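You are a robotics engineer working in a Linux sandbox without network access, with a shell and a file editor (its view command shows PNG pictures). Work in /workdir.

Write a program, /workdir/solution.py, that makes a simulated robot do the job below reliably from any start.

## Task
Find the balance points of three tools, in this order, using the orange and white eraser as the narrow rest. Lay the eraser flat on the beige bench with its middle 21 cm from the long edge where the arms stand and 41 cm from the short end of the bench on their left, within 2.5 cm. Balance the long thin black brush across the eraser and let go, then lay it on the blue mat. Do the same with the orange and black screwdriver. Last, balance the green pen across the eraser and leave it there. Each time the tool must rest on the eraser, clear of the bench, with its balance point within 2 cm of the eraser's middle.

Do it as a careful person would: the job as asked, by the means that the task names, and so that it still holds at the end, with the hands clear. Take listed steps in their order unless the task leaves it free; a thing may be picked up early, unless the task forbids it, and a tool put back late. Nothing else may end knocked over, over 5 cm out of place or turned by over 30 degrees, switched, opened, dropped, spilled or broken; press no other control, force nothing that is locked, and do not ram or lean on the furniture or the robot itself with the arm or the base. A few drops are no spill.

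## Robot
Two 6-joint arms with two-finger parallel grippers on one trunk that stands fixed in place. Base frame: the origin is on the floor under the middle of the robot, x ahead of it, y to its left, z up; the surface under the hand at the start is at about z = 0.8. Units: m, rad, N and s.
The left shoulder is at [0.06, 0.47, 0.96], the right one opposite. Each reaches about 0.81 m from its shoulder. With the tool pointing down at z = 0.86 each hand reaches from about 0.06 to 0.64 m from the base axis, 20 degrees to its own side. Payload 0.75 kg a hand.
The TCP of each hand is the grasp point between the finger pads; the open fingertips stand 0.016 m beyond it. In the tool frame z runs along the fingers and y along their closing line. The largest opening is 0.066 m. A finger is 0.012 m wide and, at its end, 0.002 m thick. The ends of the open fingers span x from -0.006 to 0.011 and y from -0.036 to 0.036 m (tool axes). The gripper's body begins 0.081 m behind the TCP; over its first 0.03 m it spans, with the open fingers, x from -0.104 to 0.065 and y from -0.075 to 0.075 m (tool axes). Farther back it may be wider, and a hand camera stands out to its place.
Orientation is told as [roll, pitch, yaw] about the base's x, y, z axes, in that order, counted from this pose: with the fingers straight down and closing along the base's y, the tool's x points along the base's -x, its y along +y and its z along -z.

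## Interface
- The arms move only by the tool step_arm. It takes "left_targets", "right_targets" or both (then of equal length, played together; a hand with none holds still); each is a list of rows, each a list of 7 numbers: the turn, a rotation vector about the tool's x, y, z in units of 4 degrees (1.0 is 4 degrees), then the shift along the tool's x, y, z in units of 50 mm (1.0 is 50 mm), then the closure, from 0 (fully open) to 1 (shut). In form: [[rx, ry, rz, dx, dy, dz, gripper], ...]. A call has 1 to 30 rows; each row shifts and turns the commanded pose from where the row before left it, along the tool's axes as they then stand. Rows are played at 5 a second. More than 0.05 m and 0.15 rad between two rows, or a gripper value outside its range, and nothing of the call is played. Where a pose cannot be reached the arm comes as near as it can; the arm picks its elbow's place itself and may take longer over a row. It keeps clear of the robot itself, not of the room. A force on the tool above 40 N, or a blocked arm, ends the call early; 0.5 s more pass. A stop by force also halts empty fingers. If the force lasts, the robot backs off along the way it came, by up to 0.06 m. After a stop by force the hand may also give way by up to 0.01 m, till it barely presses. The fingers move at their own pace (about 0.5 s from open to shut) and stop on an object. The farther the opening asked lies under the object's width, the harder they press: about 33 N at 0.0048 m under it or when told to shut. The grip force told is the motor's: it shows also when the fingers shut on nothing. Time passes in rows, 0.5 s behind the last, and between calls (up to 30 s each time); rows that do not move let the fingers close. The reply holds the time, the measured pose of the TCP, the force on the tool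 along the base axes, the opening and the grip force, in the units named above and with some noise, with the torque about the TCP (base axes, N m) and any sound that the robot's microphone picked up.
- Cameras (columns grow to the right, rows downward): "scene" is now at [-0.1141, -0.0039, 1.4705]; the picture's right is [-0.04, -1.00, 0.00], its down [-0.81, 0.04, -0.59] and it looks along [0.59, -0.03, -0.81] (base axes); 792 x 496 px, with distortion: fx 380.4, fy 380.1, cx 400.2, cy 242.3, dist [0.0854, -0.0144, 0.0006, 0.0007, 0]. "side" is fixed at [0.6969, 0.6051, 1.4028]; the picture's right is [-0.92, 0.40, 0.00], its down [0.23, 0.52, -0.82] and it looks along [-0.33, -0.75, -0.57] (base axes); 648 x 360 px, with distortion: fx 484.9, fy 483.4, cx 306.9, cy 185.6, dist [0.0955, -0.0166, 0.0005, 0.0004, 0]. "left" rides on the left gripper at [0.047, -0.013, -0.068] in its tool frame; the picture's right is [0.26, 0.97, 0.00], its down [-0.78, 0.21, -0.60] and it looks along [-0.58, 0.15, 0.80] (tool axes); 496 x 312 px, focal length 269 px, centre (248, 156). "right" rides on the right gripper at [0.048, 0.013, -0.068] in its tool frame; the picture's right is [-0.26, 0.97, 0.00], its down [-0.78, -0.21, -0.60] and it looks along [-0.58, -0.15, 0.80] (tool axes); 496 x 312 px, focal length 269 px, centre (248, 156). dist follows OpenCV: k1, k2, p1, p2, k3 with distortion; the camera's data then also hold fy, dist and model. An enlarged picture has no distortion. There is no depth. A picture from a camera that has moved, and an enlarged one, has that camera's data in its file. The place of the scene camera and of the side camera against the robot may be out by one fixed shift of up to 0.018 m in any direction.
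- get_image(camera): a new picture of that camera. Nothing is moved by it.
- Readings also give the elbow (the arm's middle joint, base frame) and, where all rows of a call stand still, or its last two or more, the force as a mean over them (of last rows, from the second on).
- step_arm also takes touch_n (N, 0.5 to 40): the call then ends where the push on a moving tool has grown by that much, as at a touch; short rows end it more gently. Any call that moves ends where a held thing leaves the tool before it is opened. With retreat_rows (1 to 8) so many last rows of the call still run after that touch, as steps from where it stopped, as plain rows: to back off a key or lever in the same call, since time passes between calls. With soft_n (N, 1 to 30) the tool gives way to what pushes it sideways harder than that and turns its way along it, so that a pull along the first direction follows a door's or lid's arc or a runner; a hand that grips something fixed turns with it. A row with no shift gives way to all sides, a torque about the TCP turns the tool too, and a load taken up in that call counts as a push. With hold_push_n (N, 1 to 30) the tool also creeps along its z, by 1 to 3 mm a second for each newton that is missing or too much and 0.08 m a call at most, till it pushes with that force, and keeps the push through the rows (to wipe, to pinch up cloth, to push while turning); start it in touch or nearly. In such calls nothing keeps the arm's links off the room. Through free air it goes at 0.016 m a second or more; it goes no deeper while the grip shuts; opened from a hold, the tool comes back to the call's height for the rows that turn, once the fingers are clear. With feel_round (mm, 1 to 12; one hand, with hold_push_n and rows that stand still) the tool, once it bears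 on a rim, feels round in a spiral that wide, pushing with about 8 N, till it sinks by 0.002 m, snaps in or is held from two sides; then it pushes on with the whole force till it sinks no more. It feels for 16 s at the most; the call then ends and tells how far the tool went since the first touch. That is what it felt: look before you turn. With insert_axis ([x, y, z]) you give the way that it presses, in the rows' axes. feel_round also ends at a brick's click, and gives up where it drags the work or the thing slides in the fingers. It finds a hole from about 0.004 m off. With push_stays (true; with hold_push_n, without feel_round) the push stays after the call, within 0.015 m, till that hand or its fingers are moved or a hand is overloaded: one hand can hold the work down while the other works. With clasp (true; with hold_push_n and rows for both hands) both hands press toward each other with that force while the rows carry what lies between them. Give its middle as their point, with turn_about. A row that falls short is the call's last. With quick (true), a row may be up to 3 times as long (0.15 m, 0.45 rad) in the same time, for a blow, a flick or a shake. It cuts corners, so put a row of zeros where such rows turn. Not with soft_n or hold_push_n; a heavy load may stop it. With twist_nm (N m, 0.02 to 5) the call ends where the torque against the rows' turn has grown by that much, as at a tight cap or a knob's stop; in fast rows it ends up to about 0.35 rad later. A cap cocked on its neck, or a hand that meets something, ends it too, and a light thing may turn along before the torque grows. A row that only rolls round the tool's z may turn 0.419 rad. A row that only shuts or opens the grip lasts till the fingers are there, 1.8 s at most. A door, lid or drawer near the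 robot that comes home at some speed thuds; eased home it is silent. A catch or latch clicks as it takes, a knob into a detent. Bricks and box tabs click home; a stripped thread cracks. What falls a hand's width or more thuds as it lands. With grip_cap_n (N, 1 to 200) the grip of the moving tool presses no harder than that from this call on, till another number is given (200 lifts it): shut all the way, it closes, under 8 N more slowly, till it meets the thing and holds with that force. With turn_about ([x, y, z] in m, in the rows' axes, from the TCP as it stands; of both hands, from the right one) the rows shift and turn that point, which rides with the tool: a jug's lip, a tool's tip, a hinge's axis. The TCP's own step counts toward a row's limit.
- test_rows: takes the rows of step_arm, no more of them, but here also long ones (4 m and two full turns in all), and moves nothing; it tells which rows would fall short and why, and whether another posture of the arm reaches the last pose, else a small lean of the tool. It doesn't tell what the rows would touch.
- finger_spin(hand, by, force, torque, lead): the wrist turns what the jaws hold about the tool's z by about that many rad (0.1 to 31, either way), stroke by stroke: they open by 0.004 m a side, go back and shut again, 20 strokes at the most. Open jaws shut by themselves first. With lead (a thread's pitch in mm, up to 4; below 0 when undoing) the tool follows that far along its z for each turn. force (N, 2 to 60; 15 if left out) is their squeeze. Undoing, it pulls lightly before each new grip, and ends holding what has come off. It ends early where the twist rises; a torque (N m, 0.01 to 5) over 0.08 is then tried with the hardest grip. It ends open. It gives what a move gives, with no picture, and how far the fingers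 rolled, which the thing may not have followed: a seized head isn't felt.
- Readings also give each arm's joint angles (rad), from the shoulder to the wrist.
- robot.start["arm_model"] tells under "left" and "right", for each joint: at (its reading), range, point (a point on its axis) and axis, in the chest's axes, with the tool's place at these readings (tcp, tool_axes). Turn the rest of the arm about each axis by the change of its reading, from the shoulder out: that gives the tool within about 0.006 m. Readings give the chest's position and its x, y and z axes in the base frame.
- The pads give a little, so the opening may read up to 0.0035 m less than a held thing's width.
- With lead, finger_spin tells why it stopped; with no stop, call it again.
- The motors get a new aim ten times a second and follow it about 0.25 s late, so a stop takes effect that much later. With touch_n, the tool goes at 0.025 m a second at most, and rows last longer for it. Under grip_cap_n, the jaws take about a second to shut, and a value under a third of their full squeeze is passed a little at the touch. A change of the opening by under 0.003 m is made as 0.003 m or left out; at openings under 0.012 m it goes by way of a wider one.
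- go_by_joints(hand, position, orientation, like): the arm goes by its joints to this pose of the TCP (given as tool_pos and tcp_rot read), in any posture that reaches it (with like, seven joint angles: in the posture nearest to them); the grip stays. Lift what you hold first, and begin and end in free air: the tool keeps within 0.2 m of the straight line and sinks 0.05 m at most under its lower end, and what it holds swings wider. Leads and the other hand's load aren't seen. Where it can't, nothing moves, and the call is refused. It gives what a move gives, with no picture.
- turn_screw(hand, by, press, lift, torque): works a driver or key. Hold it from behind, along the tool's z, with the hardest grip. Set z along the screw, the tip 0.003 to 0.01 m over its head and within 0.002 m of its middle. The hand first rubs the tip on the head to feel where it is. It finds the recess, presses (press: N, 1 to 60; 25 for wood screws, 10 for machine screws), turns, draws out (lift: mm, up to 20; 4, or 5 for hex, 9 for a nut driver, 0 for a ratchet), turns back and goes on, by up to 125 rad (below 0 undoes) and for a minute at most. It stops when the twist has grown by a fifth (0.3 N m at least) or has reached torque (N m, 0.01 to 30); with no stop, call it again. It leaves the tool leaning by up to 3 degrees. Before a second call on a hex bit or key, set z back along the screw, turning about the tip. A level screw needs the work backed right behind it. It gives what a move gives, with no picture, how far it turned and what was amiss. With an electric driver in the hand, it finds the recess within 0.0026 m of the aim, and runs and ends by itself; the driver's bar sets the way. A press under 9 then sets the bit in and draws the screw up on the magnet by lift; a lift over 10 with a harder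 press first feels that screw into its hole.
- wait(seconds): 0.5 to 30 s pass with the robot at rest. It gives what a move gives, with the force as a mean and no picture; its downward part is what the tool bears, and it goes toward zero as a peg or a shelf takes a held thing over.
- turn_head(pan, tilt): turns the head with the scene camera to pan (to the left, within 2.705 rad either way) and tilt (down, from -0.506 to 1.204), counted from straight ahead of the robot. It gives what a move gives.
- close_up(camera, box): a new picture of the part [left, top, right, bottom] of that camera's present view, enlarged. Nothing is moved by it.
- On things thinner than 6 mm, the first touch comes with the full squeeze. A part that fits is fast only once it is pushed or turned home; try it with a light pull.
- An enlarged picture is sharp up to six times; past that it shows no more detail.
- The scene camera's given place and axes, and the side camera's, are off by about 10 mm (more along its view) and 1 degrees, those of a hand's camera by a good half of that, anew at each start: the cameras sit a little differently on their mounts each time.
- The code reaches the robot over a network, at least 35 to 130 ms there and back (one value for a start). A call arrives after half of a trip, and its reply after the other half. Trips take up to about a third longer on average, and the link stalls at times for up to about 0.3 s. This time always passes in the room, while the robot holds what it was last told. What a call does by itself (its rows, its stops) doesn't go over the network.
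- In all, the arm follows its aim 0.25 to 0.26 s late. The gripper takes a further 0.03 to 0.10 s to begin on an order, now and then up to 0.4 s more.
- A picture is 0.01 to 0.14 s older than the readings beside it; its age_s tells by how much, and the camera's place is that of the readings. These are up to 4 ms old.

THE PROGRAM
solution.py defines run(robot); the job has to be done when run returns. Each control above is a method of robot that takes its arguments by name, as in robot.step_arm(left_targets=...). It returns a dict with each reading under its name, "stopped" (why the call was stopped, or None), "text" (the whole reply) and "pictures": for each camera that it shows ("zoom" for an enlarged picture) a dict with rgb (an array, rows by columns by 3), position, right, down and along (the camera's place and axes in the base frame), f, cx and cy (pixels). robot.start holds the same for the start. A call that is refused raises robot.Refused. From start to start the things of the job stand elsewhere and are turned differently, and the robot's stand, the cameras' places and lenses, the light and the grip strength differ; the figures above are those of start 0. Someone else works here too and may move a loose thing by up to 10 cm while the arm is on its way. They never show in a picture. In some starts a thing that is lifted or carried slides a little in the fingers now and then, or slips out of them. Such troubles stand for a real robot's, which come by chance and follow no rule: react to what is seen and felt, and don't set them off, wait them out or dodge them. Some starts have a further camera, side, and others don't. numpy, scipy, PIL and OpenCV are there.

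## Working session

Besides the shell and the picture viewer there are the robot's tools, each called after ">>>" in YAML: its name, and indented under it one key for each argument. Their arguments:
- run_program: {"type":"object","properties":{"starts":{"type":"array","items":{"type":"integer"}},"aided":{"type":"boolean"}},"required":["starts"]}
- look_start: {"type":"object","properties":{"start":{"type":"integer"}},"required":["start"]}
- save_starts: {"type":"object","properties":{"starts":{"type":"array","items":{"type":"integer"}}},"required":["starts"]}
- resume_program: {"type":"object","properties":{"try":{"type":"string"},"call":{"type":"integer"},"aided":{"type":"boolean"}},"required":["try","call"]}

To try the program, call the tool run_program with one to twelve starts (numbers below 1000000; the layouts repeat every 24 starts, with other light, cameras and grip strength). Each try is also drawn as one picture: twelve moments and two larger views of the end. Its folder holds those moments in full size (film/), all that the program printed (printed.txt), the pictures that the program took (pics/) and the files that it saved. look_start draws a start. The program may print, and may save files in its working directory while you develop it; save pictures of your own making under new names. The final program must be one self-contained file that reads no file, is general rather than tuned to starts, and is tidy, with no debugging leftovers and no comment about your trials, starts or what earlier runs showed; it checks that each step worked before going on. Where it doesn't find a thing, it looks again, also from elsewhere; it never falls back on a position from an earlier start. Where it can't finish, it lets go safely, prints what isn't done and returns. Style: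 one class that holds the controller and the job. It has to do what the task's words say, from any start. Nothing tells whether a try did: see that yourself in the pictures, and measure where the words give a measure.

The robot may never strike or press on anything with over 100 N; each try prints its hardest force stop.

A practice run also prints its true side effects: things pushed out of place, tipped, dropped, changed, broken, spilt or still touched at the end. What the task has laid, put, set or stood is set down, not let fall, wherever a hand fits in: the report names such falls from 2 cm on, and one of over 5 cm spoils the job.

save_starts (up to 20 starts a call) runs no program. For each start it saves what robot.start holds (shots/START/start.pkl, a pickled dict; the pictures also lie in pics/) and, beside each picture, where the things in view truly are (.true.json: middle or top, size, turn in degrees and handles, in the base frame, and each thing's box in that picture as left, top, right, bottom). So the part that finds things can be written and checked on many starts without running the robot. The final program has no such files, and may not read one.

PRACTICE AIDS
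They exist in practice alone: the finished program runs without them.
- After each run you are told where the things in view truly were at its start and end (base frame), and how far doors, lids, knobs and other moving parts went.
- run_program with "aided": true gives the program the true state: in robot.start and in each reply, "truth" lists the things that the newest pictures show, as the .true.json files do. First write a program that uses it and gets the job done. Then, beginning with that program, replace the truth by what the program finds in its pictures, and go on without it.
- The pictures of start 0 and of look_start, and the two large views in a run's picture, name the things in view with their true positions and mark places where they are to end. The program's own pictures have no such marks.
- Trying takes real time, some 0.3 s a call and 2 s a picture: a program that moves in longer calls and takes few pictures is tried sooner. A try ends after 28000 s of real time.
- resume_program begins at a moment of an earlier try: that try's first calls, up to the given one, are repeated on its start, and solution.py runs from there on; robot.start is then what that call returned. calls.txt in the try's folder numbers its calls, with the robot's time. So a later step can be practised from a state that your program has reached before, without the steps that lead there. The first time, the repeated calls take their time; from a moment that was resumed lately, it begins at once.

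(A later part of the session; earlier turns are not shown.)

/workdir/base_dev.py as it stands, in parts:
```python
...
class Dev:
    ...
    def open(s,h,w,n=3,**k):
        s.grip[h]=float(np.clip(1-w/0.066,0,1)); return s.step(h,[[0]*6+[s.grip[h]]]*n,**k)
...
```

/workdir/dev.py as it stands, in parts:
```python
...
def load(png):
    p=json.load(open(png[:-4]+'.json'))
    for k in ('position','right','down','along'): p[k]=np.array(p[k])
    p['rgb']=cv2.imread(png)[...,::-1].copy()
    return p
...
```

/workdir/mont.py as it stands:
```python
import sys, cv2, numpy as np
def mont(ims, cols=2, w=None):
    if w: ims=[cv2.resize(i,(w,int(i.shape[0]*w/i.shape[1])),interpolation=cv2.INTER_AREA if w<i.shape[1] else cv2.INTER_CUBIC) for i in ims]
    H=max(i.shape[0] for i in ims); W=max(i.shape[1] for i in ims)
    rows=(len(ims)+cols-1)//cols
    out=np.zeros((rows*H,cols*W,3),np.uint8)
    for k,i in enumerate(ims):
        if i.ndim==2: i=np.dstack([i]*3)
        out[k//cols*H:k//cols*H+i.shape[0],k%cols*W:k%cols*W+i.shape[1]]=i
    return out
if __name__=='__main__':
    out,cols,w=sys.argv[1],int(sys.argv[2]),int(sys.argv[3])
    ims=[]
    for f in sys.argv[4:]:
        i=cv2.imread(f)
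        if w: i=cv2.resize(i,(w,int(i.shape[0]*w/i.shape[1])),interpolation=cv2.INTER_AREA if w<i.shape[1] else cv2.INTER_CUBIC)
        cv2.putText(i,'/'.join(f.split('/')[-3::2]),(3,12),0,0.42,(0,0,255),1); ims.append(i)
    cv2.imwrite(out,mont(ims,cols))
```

View /workdir/pics/a.png

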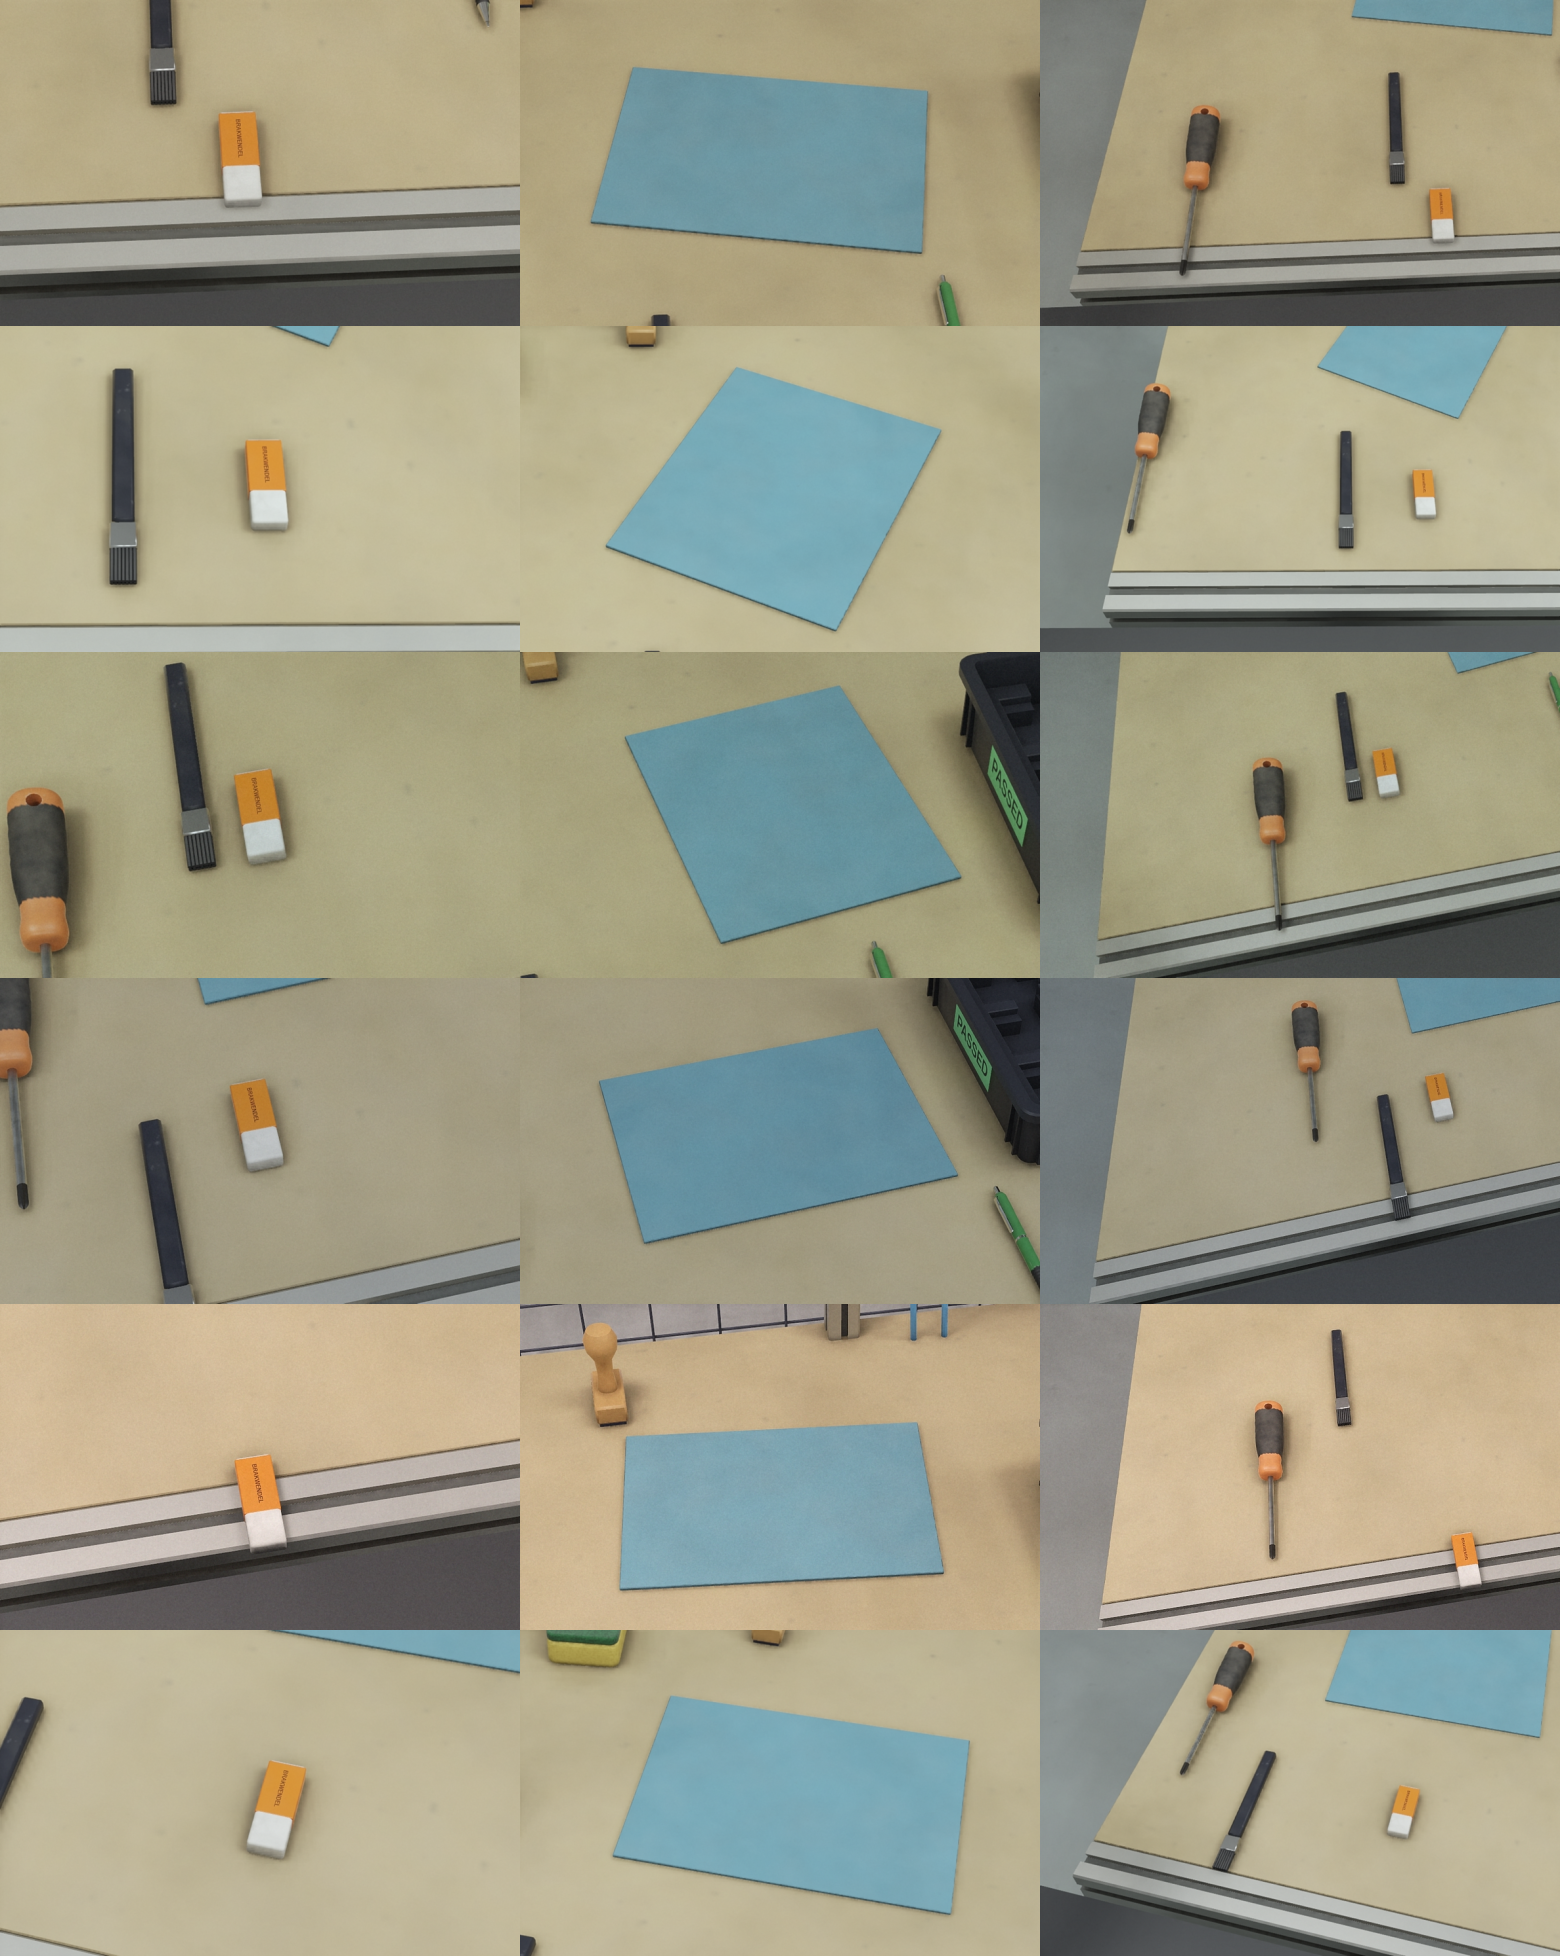

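View /workdir/pics/b.png

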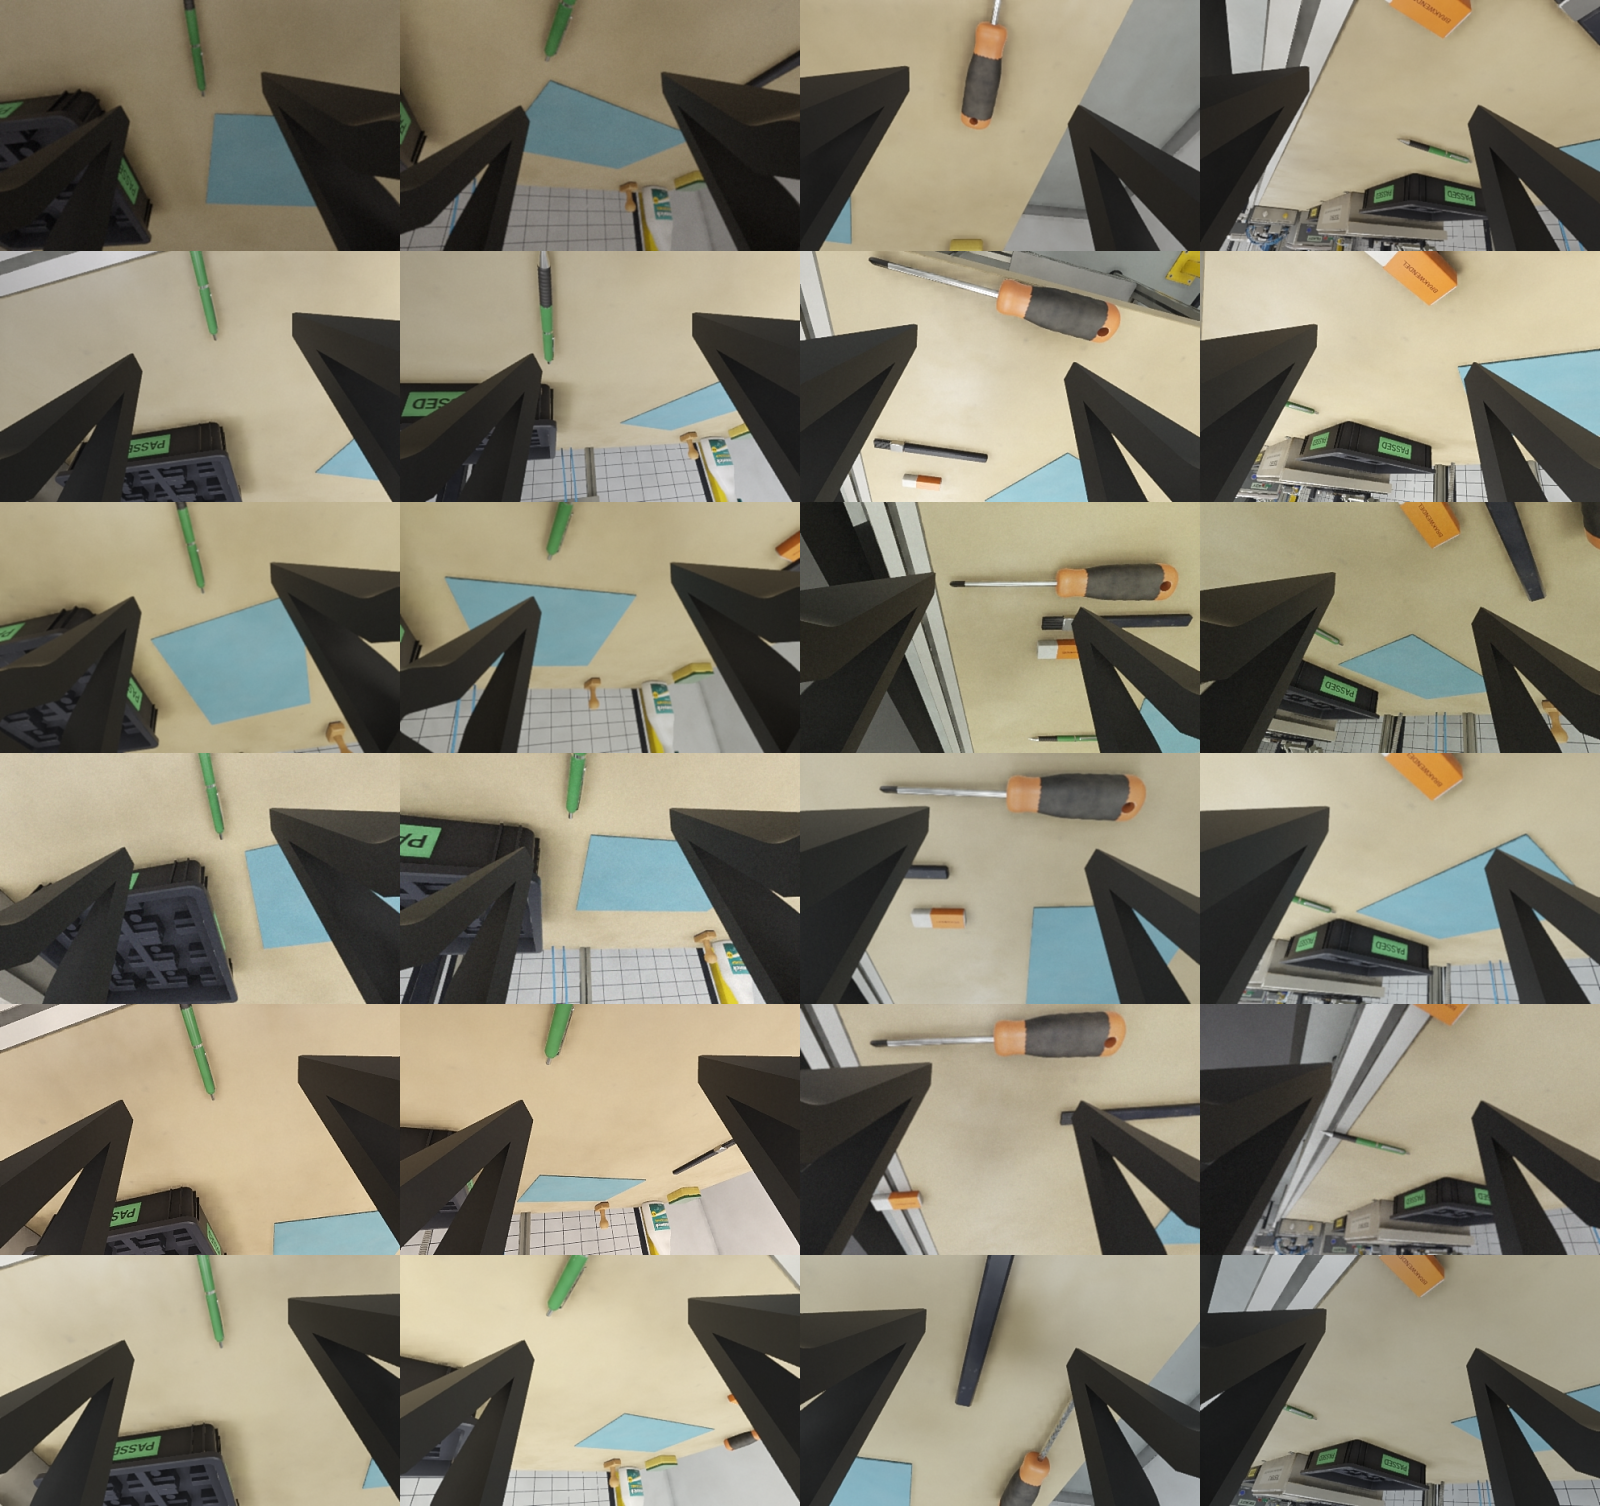

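View /workdir/pics/c.png

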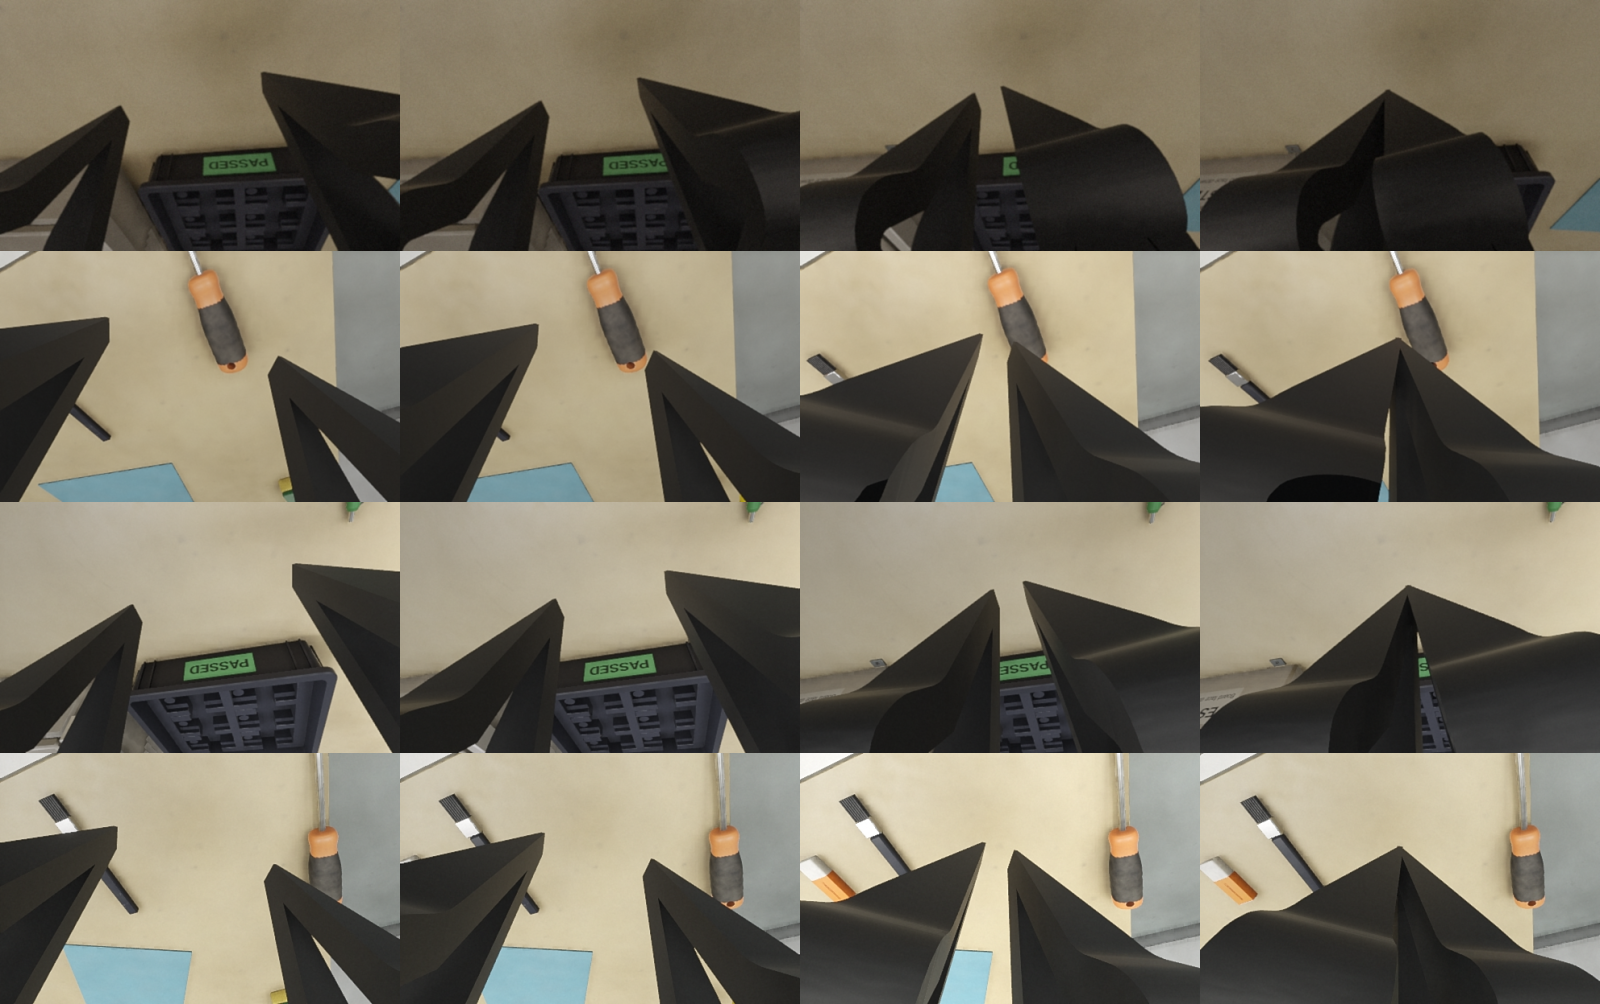

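```bash
cd /workdir && python3 -c "
import pickle,cv2,numpy as np
from dev import *
np.set_printoptions(precision=2,suppress=True,linewidth=200)
ims=[]
for s in (0,1):
    L=pickle.load(open(f'runs/004_start{s}/log.pkl','rb'))
    V=[e for e in L if e['tag'].startswith('view screw')]
    ims+=[V[i]['pic']['rgb'][...,::-1][:160].copy() for i in (3,)]
    V=[e for e in L if e['tag'].startswith('view pen')]
    ims+=[V[i]['pic']['rgb'][...,::-1][:160].copy() for i in (2,)]
cv2.imwrite('pics/a.png',mont(ims,1,1488))
"; python3 - <<'EOF'
import pickle,numpy as np
from scipy.spatial.transform import Rotation as Rot
np.set_printoptions(precision=4,suppress=True,linewidth=200)
for i in range(12):
    s=pickle.load(open(f'/workdir/shots/{i}/start.pkl','rb'))
    for h in ('left','right'):
        R=Rot.from_euler('xyz',s[h+'_tcp_rot']).as_matrix()@np.diag([-1,1,-1.]); p=s['pictures'][h]
        print(i,h,s[h+'_tool_pos'],R.T@(p['position']-s[h+'_tool_pos']),R.T@p['along'],p['f'],s['chest position'],s['head pan, tilt'],s['arm_model'][h]['point'][1])
EOF
```

```text
0 left [0.3481, 0.0681, 1.031] [ 0.0466 -0.0136 -0.0668] [-0.5767  0.1538  0.8023] 269.1 [-0.0, -0.0, 0.9599] [-0.044, 0.939] [0.06, 0.47, 0.0]
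0 right [0.3142, -0.1647, 1.0807] [ 0.0471  0.0127 -0.0682] [-0.5771 -0.1526  0.8022] 269.1 [-0.0, -0.0, 0.9599] [-0.044, 0.939] [0.06, -0.47, 0.0]
1 left [0.2806, 0.0726, 1.0462] [ 0.0463 -0.0132 -0.067 ] [-0.5778  0.1516  0.8019] 269.1 [-0.0001, 0.0001, 0.9601] [0.007, 0.857] [0.06, 0.47, 0.0]
1 right [0.333, -0.2538, 1.0746] [ 0.0472  0.0125 -0.068 ] [-0.5779 -0.1535  0.8015] 269.1 [-0.0001, 0.0001, 0.9601] [0.007, 0.857] [0.06, -0.47, 0.0]
2 left [0.3468, 0.0686, 1.005] [ 0.0463 -0.0132 -0.0667] [-0.5779  0.152   0.8018] 269.1 [-0.0003, -0.0, 0.9602] [-0.215, 1.012] [0.06, 0.47, 0.0]
2 right [0.4618, -0.3564, 1.0074] [ 0.0472  0.0125 -0.0683] [-0.577  -0.153   0.8022] 269.1 [-0.0003, -0.0, 0.9602] [-0.215, 1.012] [0.06, -0.47, 0.0]
3 left [0.3465, 0.0738, 0.9807] [ 0.0465 -0.0137 -0.0669] [-0.5773  0.1529  0.8021] 269.1 [-0.0001, 0.0001, 0.96] [-0.215, 0.857] [0.06, 0.47, 0.0]
3 right [0.3046, -0.1803, 1.0999] [ 0.0469  0.0122 -0.0683] [-0.5775 -0.1515  0.8022] 269.1 [-0.0001, 0.0001, 0.96] [-0.215, 0.857] [0.06, -0.47, 0.0]
4 left [0.2836, 0.0581, 1.0593] [ 0.0463 -0.0131 -0.067 ] [-0.5785  0.1521  0.8013] 269.1 [0.0002, 0.0, 0.96] [-0.038, 0.922] [0.06, 0.47, 0.0]
4 right [0.3101, -0.1712, 1.1107] [ 0.0469  0.0124 -0.0681] [-0.5772 -0.1518  0.8024] 269.1 [0.0002, 0.0, 0.96] [-0.038, 0.922] [0.06, -0.47, 0.0]
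5 left [0.3395, 0.1012, 1.0449] [ 0.0463 -0.0134 -0.0668] [-0.5756  0.1548  0.8028] 269.1 [0.0002, -0.0002, 0.9601] [0.154, 0.995] [0.06, 0.47, 0.0]
5 right [0.3696, -0.1947, 1.016] [ 0.0469  0.0122 -0.0683] [-0.5767 -0.1506  0.803 ] 269.1 [0.0002, -0.0002, 0.9601] [0.154, 0.995] [0.06, -0.47, 0.0]
6 left [0.3371, 0.1094, 1.0434] [ 0.0464 -0.0133 -0.0668] [-0.5775  0.1525  0.802 ] 269.1 [0.0, 0.0001, 0.9601] [-0.037, 1.061] [0.06, 0.47, 0.0]
6 right [0.3549, -0.2211, 1.0131] [ 0.0469  0.0122 -0.0683] [-0.5769 -0.1516  0.8026] 269.1 [0.0, 0.0001, 0.9601] [-0.037, 1.061] [0.06, -0.47, 0.0]
7 left [0.3492, 0.0573, 0.9797] [ 0.0466 -0.0132 -0.0673] [-0.5779  0.153   0.8015] 269.1 [0.0001, 0.0001, 0.9601] [-0.133, 0.972] [0.06, 0.47, 0.0]
7 right [0.3482, -0.2328, 1.0742] [ 0.0472  0.0124 -0.0683] [-0.5791 -0.1512  0.801 ] 269.1 [0.0001, 0.0001, 0.9601] [-0.133, 0.972] [0.06, -0.47, 0.0]
8 left [0.3344, 0.1167, 0.9806] [ 0.0463 -0.0131 -0.0668] [-0.5762  0.1545  0.8025] 269.1 [-0.0001, 0.0, 0.9601] [-0.159, 0.991] [0.06, 0.47, 0.0]
8 right [0.4271, -0.3171, 1.0074] [ 0.0471  0.0124 -0.0684] [-0.5747 -0.152   0.8042] 269.1 [-0.0001, 0.0, 0.9601] [-0.159, 0.991] [0.06, -0.47, 0.0]
9 left [0.3516, 0.0388, 0.9792] [ 0.0462 -0.0131 -0.0668] [-0.5775  0.1513  0.8023] 269.1 [0.0001, 0.0004, 0.9599] [0.052, 0.834] [0.06, 0.47, 0.0]
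9 right [0.4657, -0.3777, 1.0082] [ 0.047   0.0124 -0.0685] [-0.5773 -0.1534  0.802 ] 269.1 [0.0001, 0.0004, 0.9599] [0.052, 0.834] [0.06, -0.47, 0.0]
10 left [0.364, 0.2549, 1.039] [ 0.0463 -0.0132 -0.0671] [-0.5766  0.1522  0.8027] 269.1 [-0.0002, -0.0001, 0.9601] [0.25, 0.894] [0.06, 0.47, 0.0]
10 right [0.3482, -0.0619, 0.9794] [ 0.0481  0.0128 -0.0676] [-0.5768 -0.1515  0.8026] 269.1 [-0.0002, -0.0001, 0.9601] [0.25, 0.894] [0.06, -0.47, 0.0]
11 left [0.3436, 0.0842, 1.0195] [ 0.0465 -0.0132 -0.0669] [-0.5763  0.1544  0.8025] 269.1 [-0.0001, -0.0, 0.96] [0.227, 0.766] [0.06, 0.47, 0.0]
11 right [0.3181, -0.1552, 1.0226] [ 0.0467  0.0125 -0.0684] [-0.5767 -0.1528  0.8025] 269.1 [-0.0001, -0.0, 0.96] [0.227, 0.766] [0.06, -0.47, 0.0]
```

View /workdir/pics/a.png

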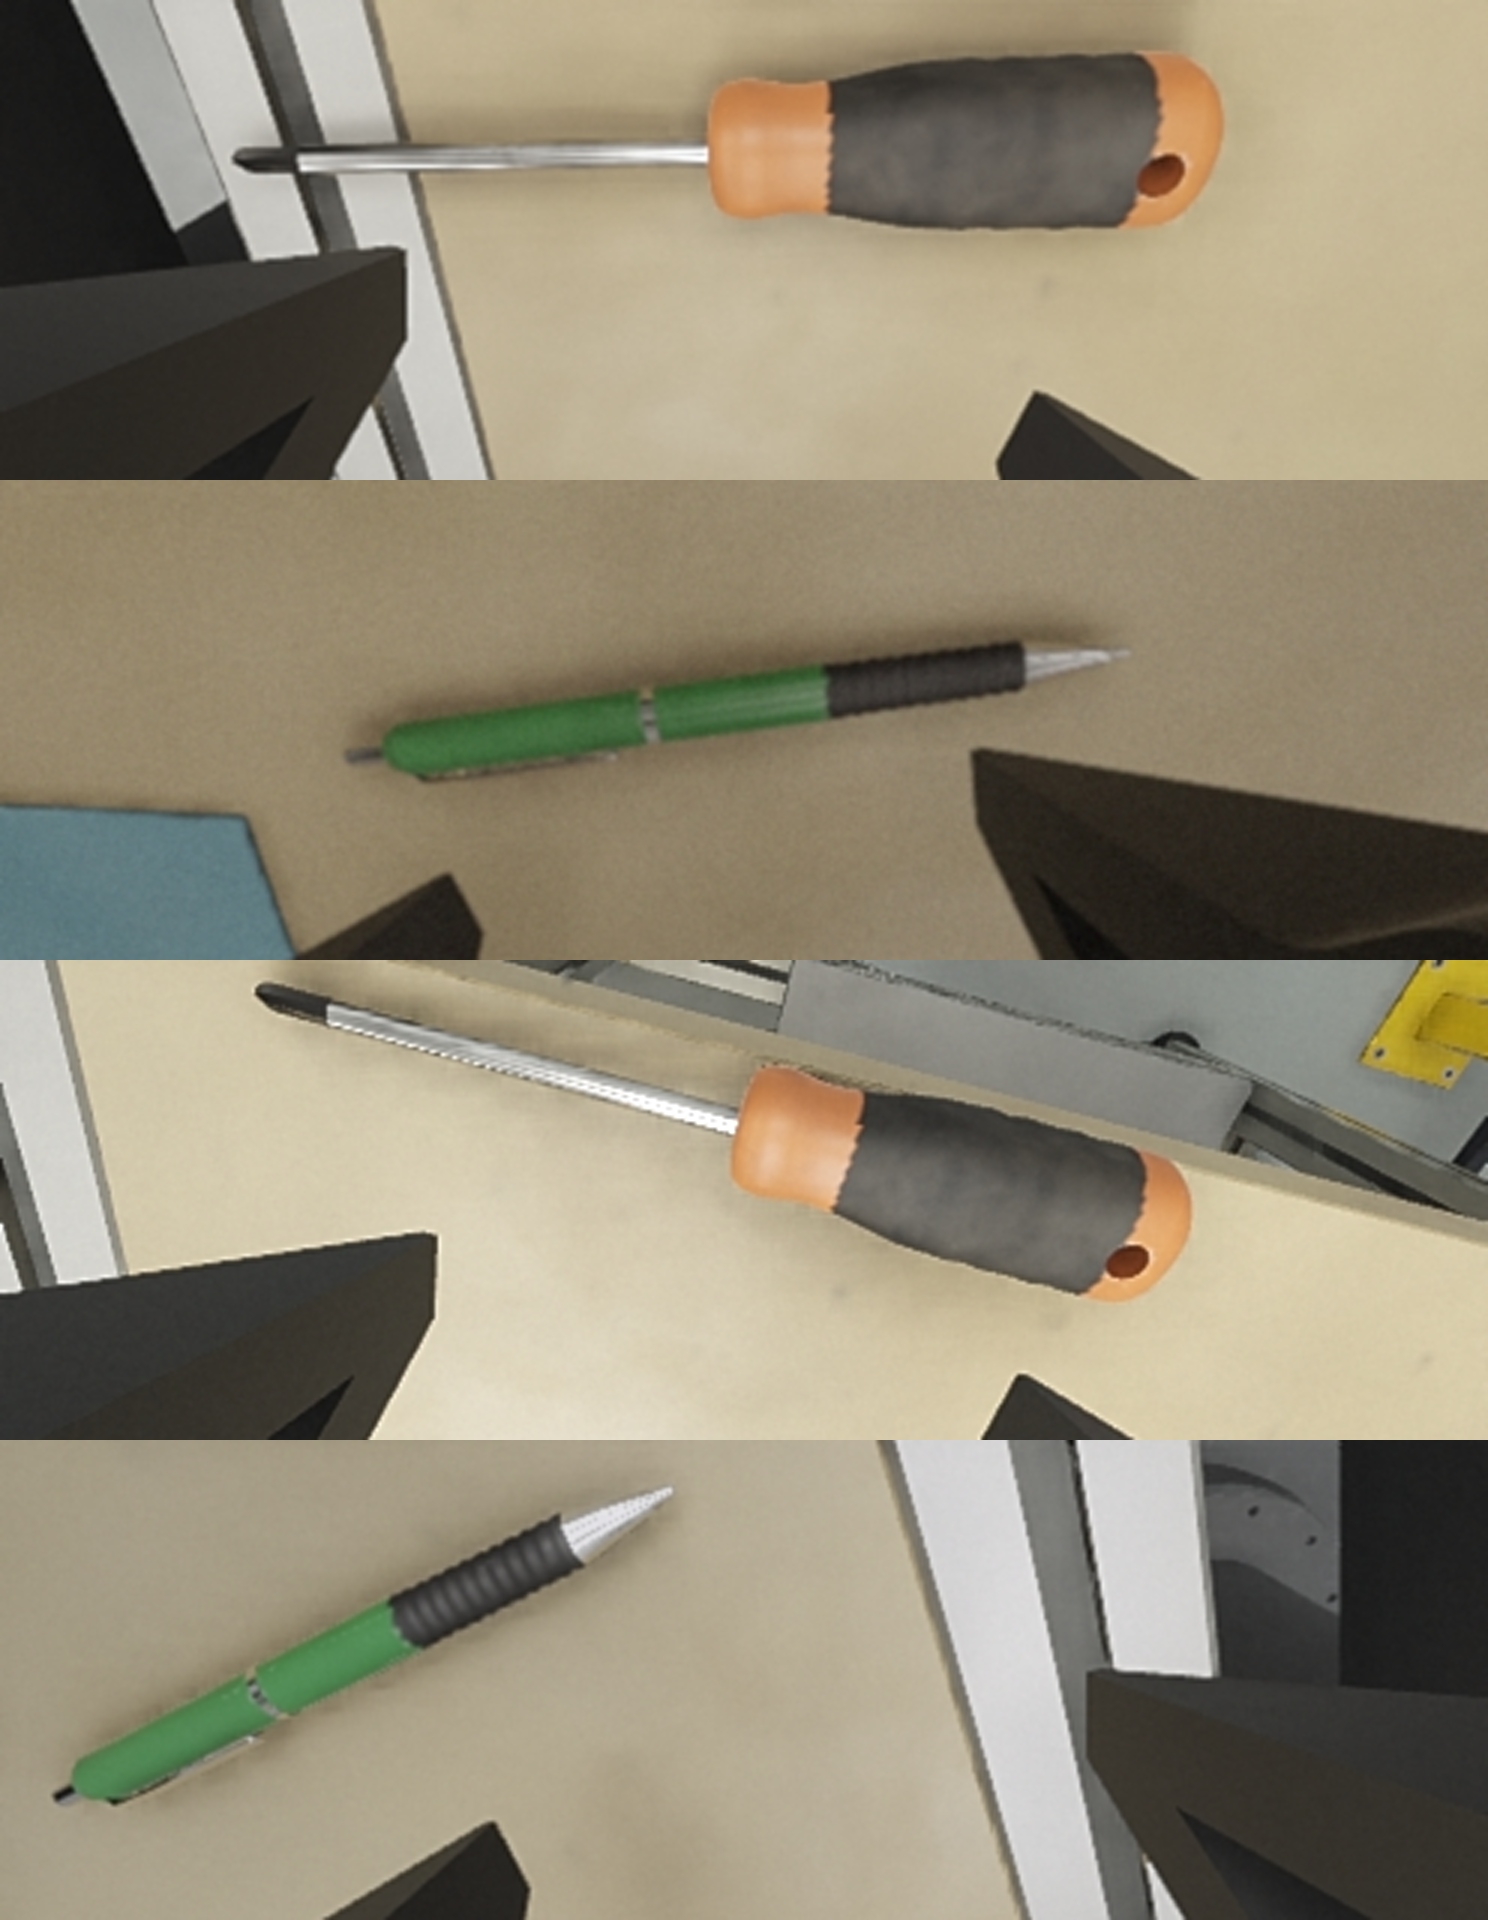

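```bash
cd /workdir && python3 - <<'EOF'
import pickle,numpy as np,cv2
from dev import *
from scipy.spatial.transform import Rotation as Rot
np.set_printoptions(precision=4,suppress=True,linewidth=200)
L=pickle.load(open(f'runs/004_start1/log.pkl','rb'))
for e in L:
    h=e['cam']
    if h in('left','right'):
        s=e['last'];R=Rot.from_euler('xyz',s[h+'_tcp_rot']).as_matrix()@np.diag([-1,1,-1.]); p=e['pic']
        Rc=np.array([p['right'],p['down'],p['along']]).T
        sg=1 if h=='right' else -1
        print(h,s[h+'_tool_pos'],s[h+'_tcp_rot'],R.T@(p['position']-s[h+'_tool_pos']),p['position']-R@[0.047,0.0125*sg,-0.0675]-s[h+'_tool_pos'],s[h+'_grip_width'])
# colour scatter
ims=[]
for st in (0,1,2,3,8,10):
    L=pickle.load(open(f'runs/004_start{st}/log.pkl','rb'))
    for cam in ('scene','left','right'):
        im=np.full((300,520,3),255,np.uint8)
        for e in L:
            if e['cam']!=cam or e['tag']=='all':continue
            c=cv2.GaussianBlur(e['pic']['rgb'].astype(np.float32),(0,0),1)
            f=c.reshape(-1,3)[::7]
            ok=(f[:,1]>1.05*f[:,2])&(f[:,0]>f[:,2])&(f[:,1]>0.55*np.percentile(f[:,1],90))
            b=np.median(f[ok],0)
            n=np.log((f+6)/(b+6)); a=n[:,0]-n[:,1]; bb=n[:,2]-n[:,1]; l=n.mean(1)
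            o=np.argsort(l)
            im[np.clip(80-bb[o]*160,0,299).astype(int),np.clip(150+a[o]*130,0,259).astype(int)]=f[o][:,::-1]
            im[np.clip(40-l*130,0,299).astype(int),np.clip(430+bb*130,260,519).astype(int)]=f[:,::-1]
        for k in np.arange(-1,1.01,.25):
            cv2.line(im,(0,int(80-k*160)),(259,int(80-k*160)),(0,0,255) if k==0 else (220,200,200));cv2.line(im,(int(150+k*130),0),(int(150+k*130),299),(0,0,255) if k==0 else (220,200,200))
            cv2.line(im,(290,int(40-k*130)),(519,int(40-k*130)),(0,0,255) if k==0 else (220,200,200));cv2.line(im,(int(430+k*130),0),(int(430+k*130),299),(0,0,255) if k==0 else (220,200,200))
        ims.append(im)
cv2.imwrite('pics/a.png',mont(ims,3))
EOF
```

```text
right [0.3198, -0.4992, 0.9499] [-0.005, -0.005, 0.005] [ 0.0472  0.0123 -0.0684] [-0.0002 -0.0002  0.0009] 0.066
right [0.3197, -0.499, 0.9491] [-0.006, -0.002, 0.005] [ 0.0471  0.0121 -0.0685] [-0.0001 -0.0004  0.001 ] 0.045
right [0.3197, -0.499, 0.9487] [-0.006, -0.002, 0.005] [ 0.0471  0.012  -0.0686] [-0.0001 -0.0005  0.0011] 0.0249
right [0.3196, -0.4991, 0.9485] [-0.006, 0.0, 0.005] [ 0.0468  0.0121 -0.0682] [ 0.0002 -0.0004  0.0007] 0.012
right [0.3203, -0.4995, 0.9482] [-0.006, -0.003, 0.005] [ 0.0472  0.0126 -0.0683] [-0.0002  0.0001  0.0008] 0.0
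right [0.276, -0.38, 0.9498] [0.002, 0.0, 0.0] [ 0.0469  0.0124 -0.0682] [ 0.0001 -0.0001  0.0007] 0.066
right [0.2767, -0.3817, 0.8687] [-0.005, 0.003, -0.005] [ 0.0473  0.0124 -0.0683] [-0.0003 -0.0001  0.0008] 0.066
right [0.2778, -0.3813, 0.8799] [0.002, 0.003, 1.393] [ 0.047   0.0129 -0.0683] [-0.0004  0.0001  0.0008] 0.066
right [0.2769, -0.3799, 0.9318] [0.004, 0.002, -0.613] [ 0.0469  0.0122 -0.0681] [-0.0001 -0.0003  0.0006] 0.066
right [0.2775, -0.3815, 0.9001] [0.0, -0.403, 0.396] [ 0.0471  0.0125 -0.0683] [-0.0004 -0.0001  0.0007] 0.066
right [0.3487, -0.0789, 0.9501] [-0.002, 0.0, -0.005] [ 0.0474  0.0124 -0.0683] [-0.0004 -0.0001  0.0008] 0.066
right [0.3468, -0.0792, 0.8677] [0.0, 0.0, 0.003] [ 0.0472  0.0129 -0.0684] [-0.0002  0.0004  0.0009] 0.066
right [0.347, -0.0793, 0.8731] [0.013, 0.005, 1.939] [ 0.0472  0.0122 -0.0688] [ 0.0003 -0.0001  0.0013] 0.066
right [0.3489, -0.0785, 0.9305] [-0.002, 0.0, -0.07] [ 0.047   0.0124 -0.0682] [ 0.     -0.0001  0.0007] 0.066
right [0.3485, -0.078, 0.9036] [0.0, -0.408, 0.937] [ 0.047   0.0126 -0.0685] [-0.0003 -0.0003  0.0009] 0.066
right [0.36, 0.0101, 0.9509] [-0.001, 0.002, -0.001] [ 0.0472  0.013  -0.0681] [-0.0002  0.0005  0.0006] 0.066
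right [0.3593, 0.0096, 0.8642] [-0.005, 0.003, -0.002] [ 0.0472  0.0125 -0.0683] [-0.0002 -0.      0.0008] 0.066
right [0.3588, 0.0094, 0.875] [0.014, 0.007, 2.014] [ 0.047   0.0125 -0.0682] [-0.     -0.      0.0007] 0.066
right [0.36, 0.0096, 0.9324] [0.0, -0.004, 0.01] [ 0.0469  0.0126 -0.068 ] [0.0001 0.0001 0.0005] 0.066
right [0.3596, 0.0098, 0.8995] [-0.002, -0.401, 1.014] [ 0.0469  0.0124 -0.0681] [ 0.     -0.0002  0.0006] 0.066
left [0.3195, 0.14, 0.9505] [0.005, -0.002, -0.597] [ 0.0462 -0.0135 -0.067 ] [ 0.0001 -0.0013 -0.0005] 0.066
left [0.3199, 0.1395, 0.9502] [0.005, -0.002, -0.601] [ 0.0462 -0.0135 -0.0668] [ 0.0001 -0.0013 -0.0007] 0.045
left [0.3197, 0.1397, 0.9502] [0.007, 0.0, -0.6] [ 0.0462 -0.0132 -0.0667] [ 0.0002 -0.001  -0.0008] 0.0249
left [0.3195, 0.1395, 0.9506] [0.007, 0.0, -0.6] [ 0.0463 -0.0133 -0.0668] [ 0.0001 -0.001  -0.0007] 0.012
left [0.3197, 0.1391, 0.9505] [0.005, 0.0, -0.609] [ 0.0464 -0.0134 -0.067 ] [-0.     -0.0011 -0.0005] 0.0
left [0.4, 0.2462, 0.9495] [-0.002, 0.005, 0.004] [ 0.0462 -0.0134 -0.0668] [ 0.0008 -0.0008 -0.0007] 0.066
left [0.4008, 0.2476, 0.8697] [-0.005, -0.009, -0.002] [ 0.0465 -0.0132 -0.0671] [ 0.0005 -0.0007 -0.0004] 0.066
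left [0.3984, 0.2486, 0.8742] [0.017, 0.009, 0.419] [ 0.0464 -0.013  -0.0669] [ 0.0007 -0.0003 -0.0006] 0.066
left [0.3998, 0.2462, 0.93] [0.003, 0.0, -1.581] [ 0.0465 -0.013  -0.0674] [-0.0005 -0.0005 -0.0001] 0.066
left [0.4013, 0.2465, 0.9042] [0.004, -0.41, -0.578] [ 0.0467 -0.0132 -0.0668] [ 0.0001 -0.0009 -0.0005] 0.066
left [0.3595, 0.01, 0.9507] [0.0, -0.005, 0.0] [ 0.0464 -0.0133 -0.0669] [ 0.0006 -0.0008 -0.0006] 0.066
left [0.3589, 0.0104, 0.8672] [0.0, 0.005, 0.0] [ 0.0465 -0.0134 -0.0672] [ 0.0005 -0.0009 -0.0003] 0.066
left [0.3602, 0.011, 0.876] [0.01, 0.003, 0.005] [ 0.0466 -0.013  -0.0674] [ 0.0004 -0.0005 -0.0001] 0.066
left [0.3604, 0.0105, 0.9275] [-0.003, 0.002, -1.988] [ 0.0465 -0.0132 -0.0672] [-0.0008 -0.0001 -0.0003] 0.066
left [0.3597, 0.0097, 0.9027] [0.007, -0.408, -0.991] [ 0.0463 -0.0134 -0.0668] [-0.0003 -0.0013 -0.0004] 0.066
left [0.3478, -0.0795, 0.9401] [0.0, -0.454, -1.087] [ 0.0463 -0.0132 -0.0669] [-0.0002 -0.0012 -0.0002] 0.066
left [0.3471, -0.0795, 0.8885] [-0.003, -0.449, -1.087] [ 0.0465 -0.0133 -0.0671] [-0.0004 -0.0009 -0.0001] 0.066
```

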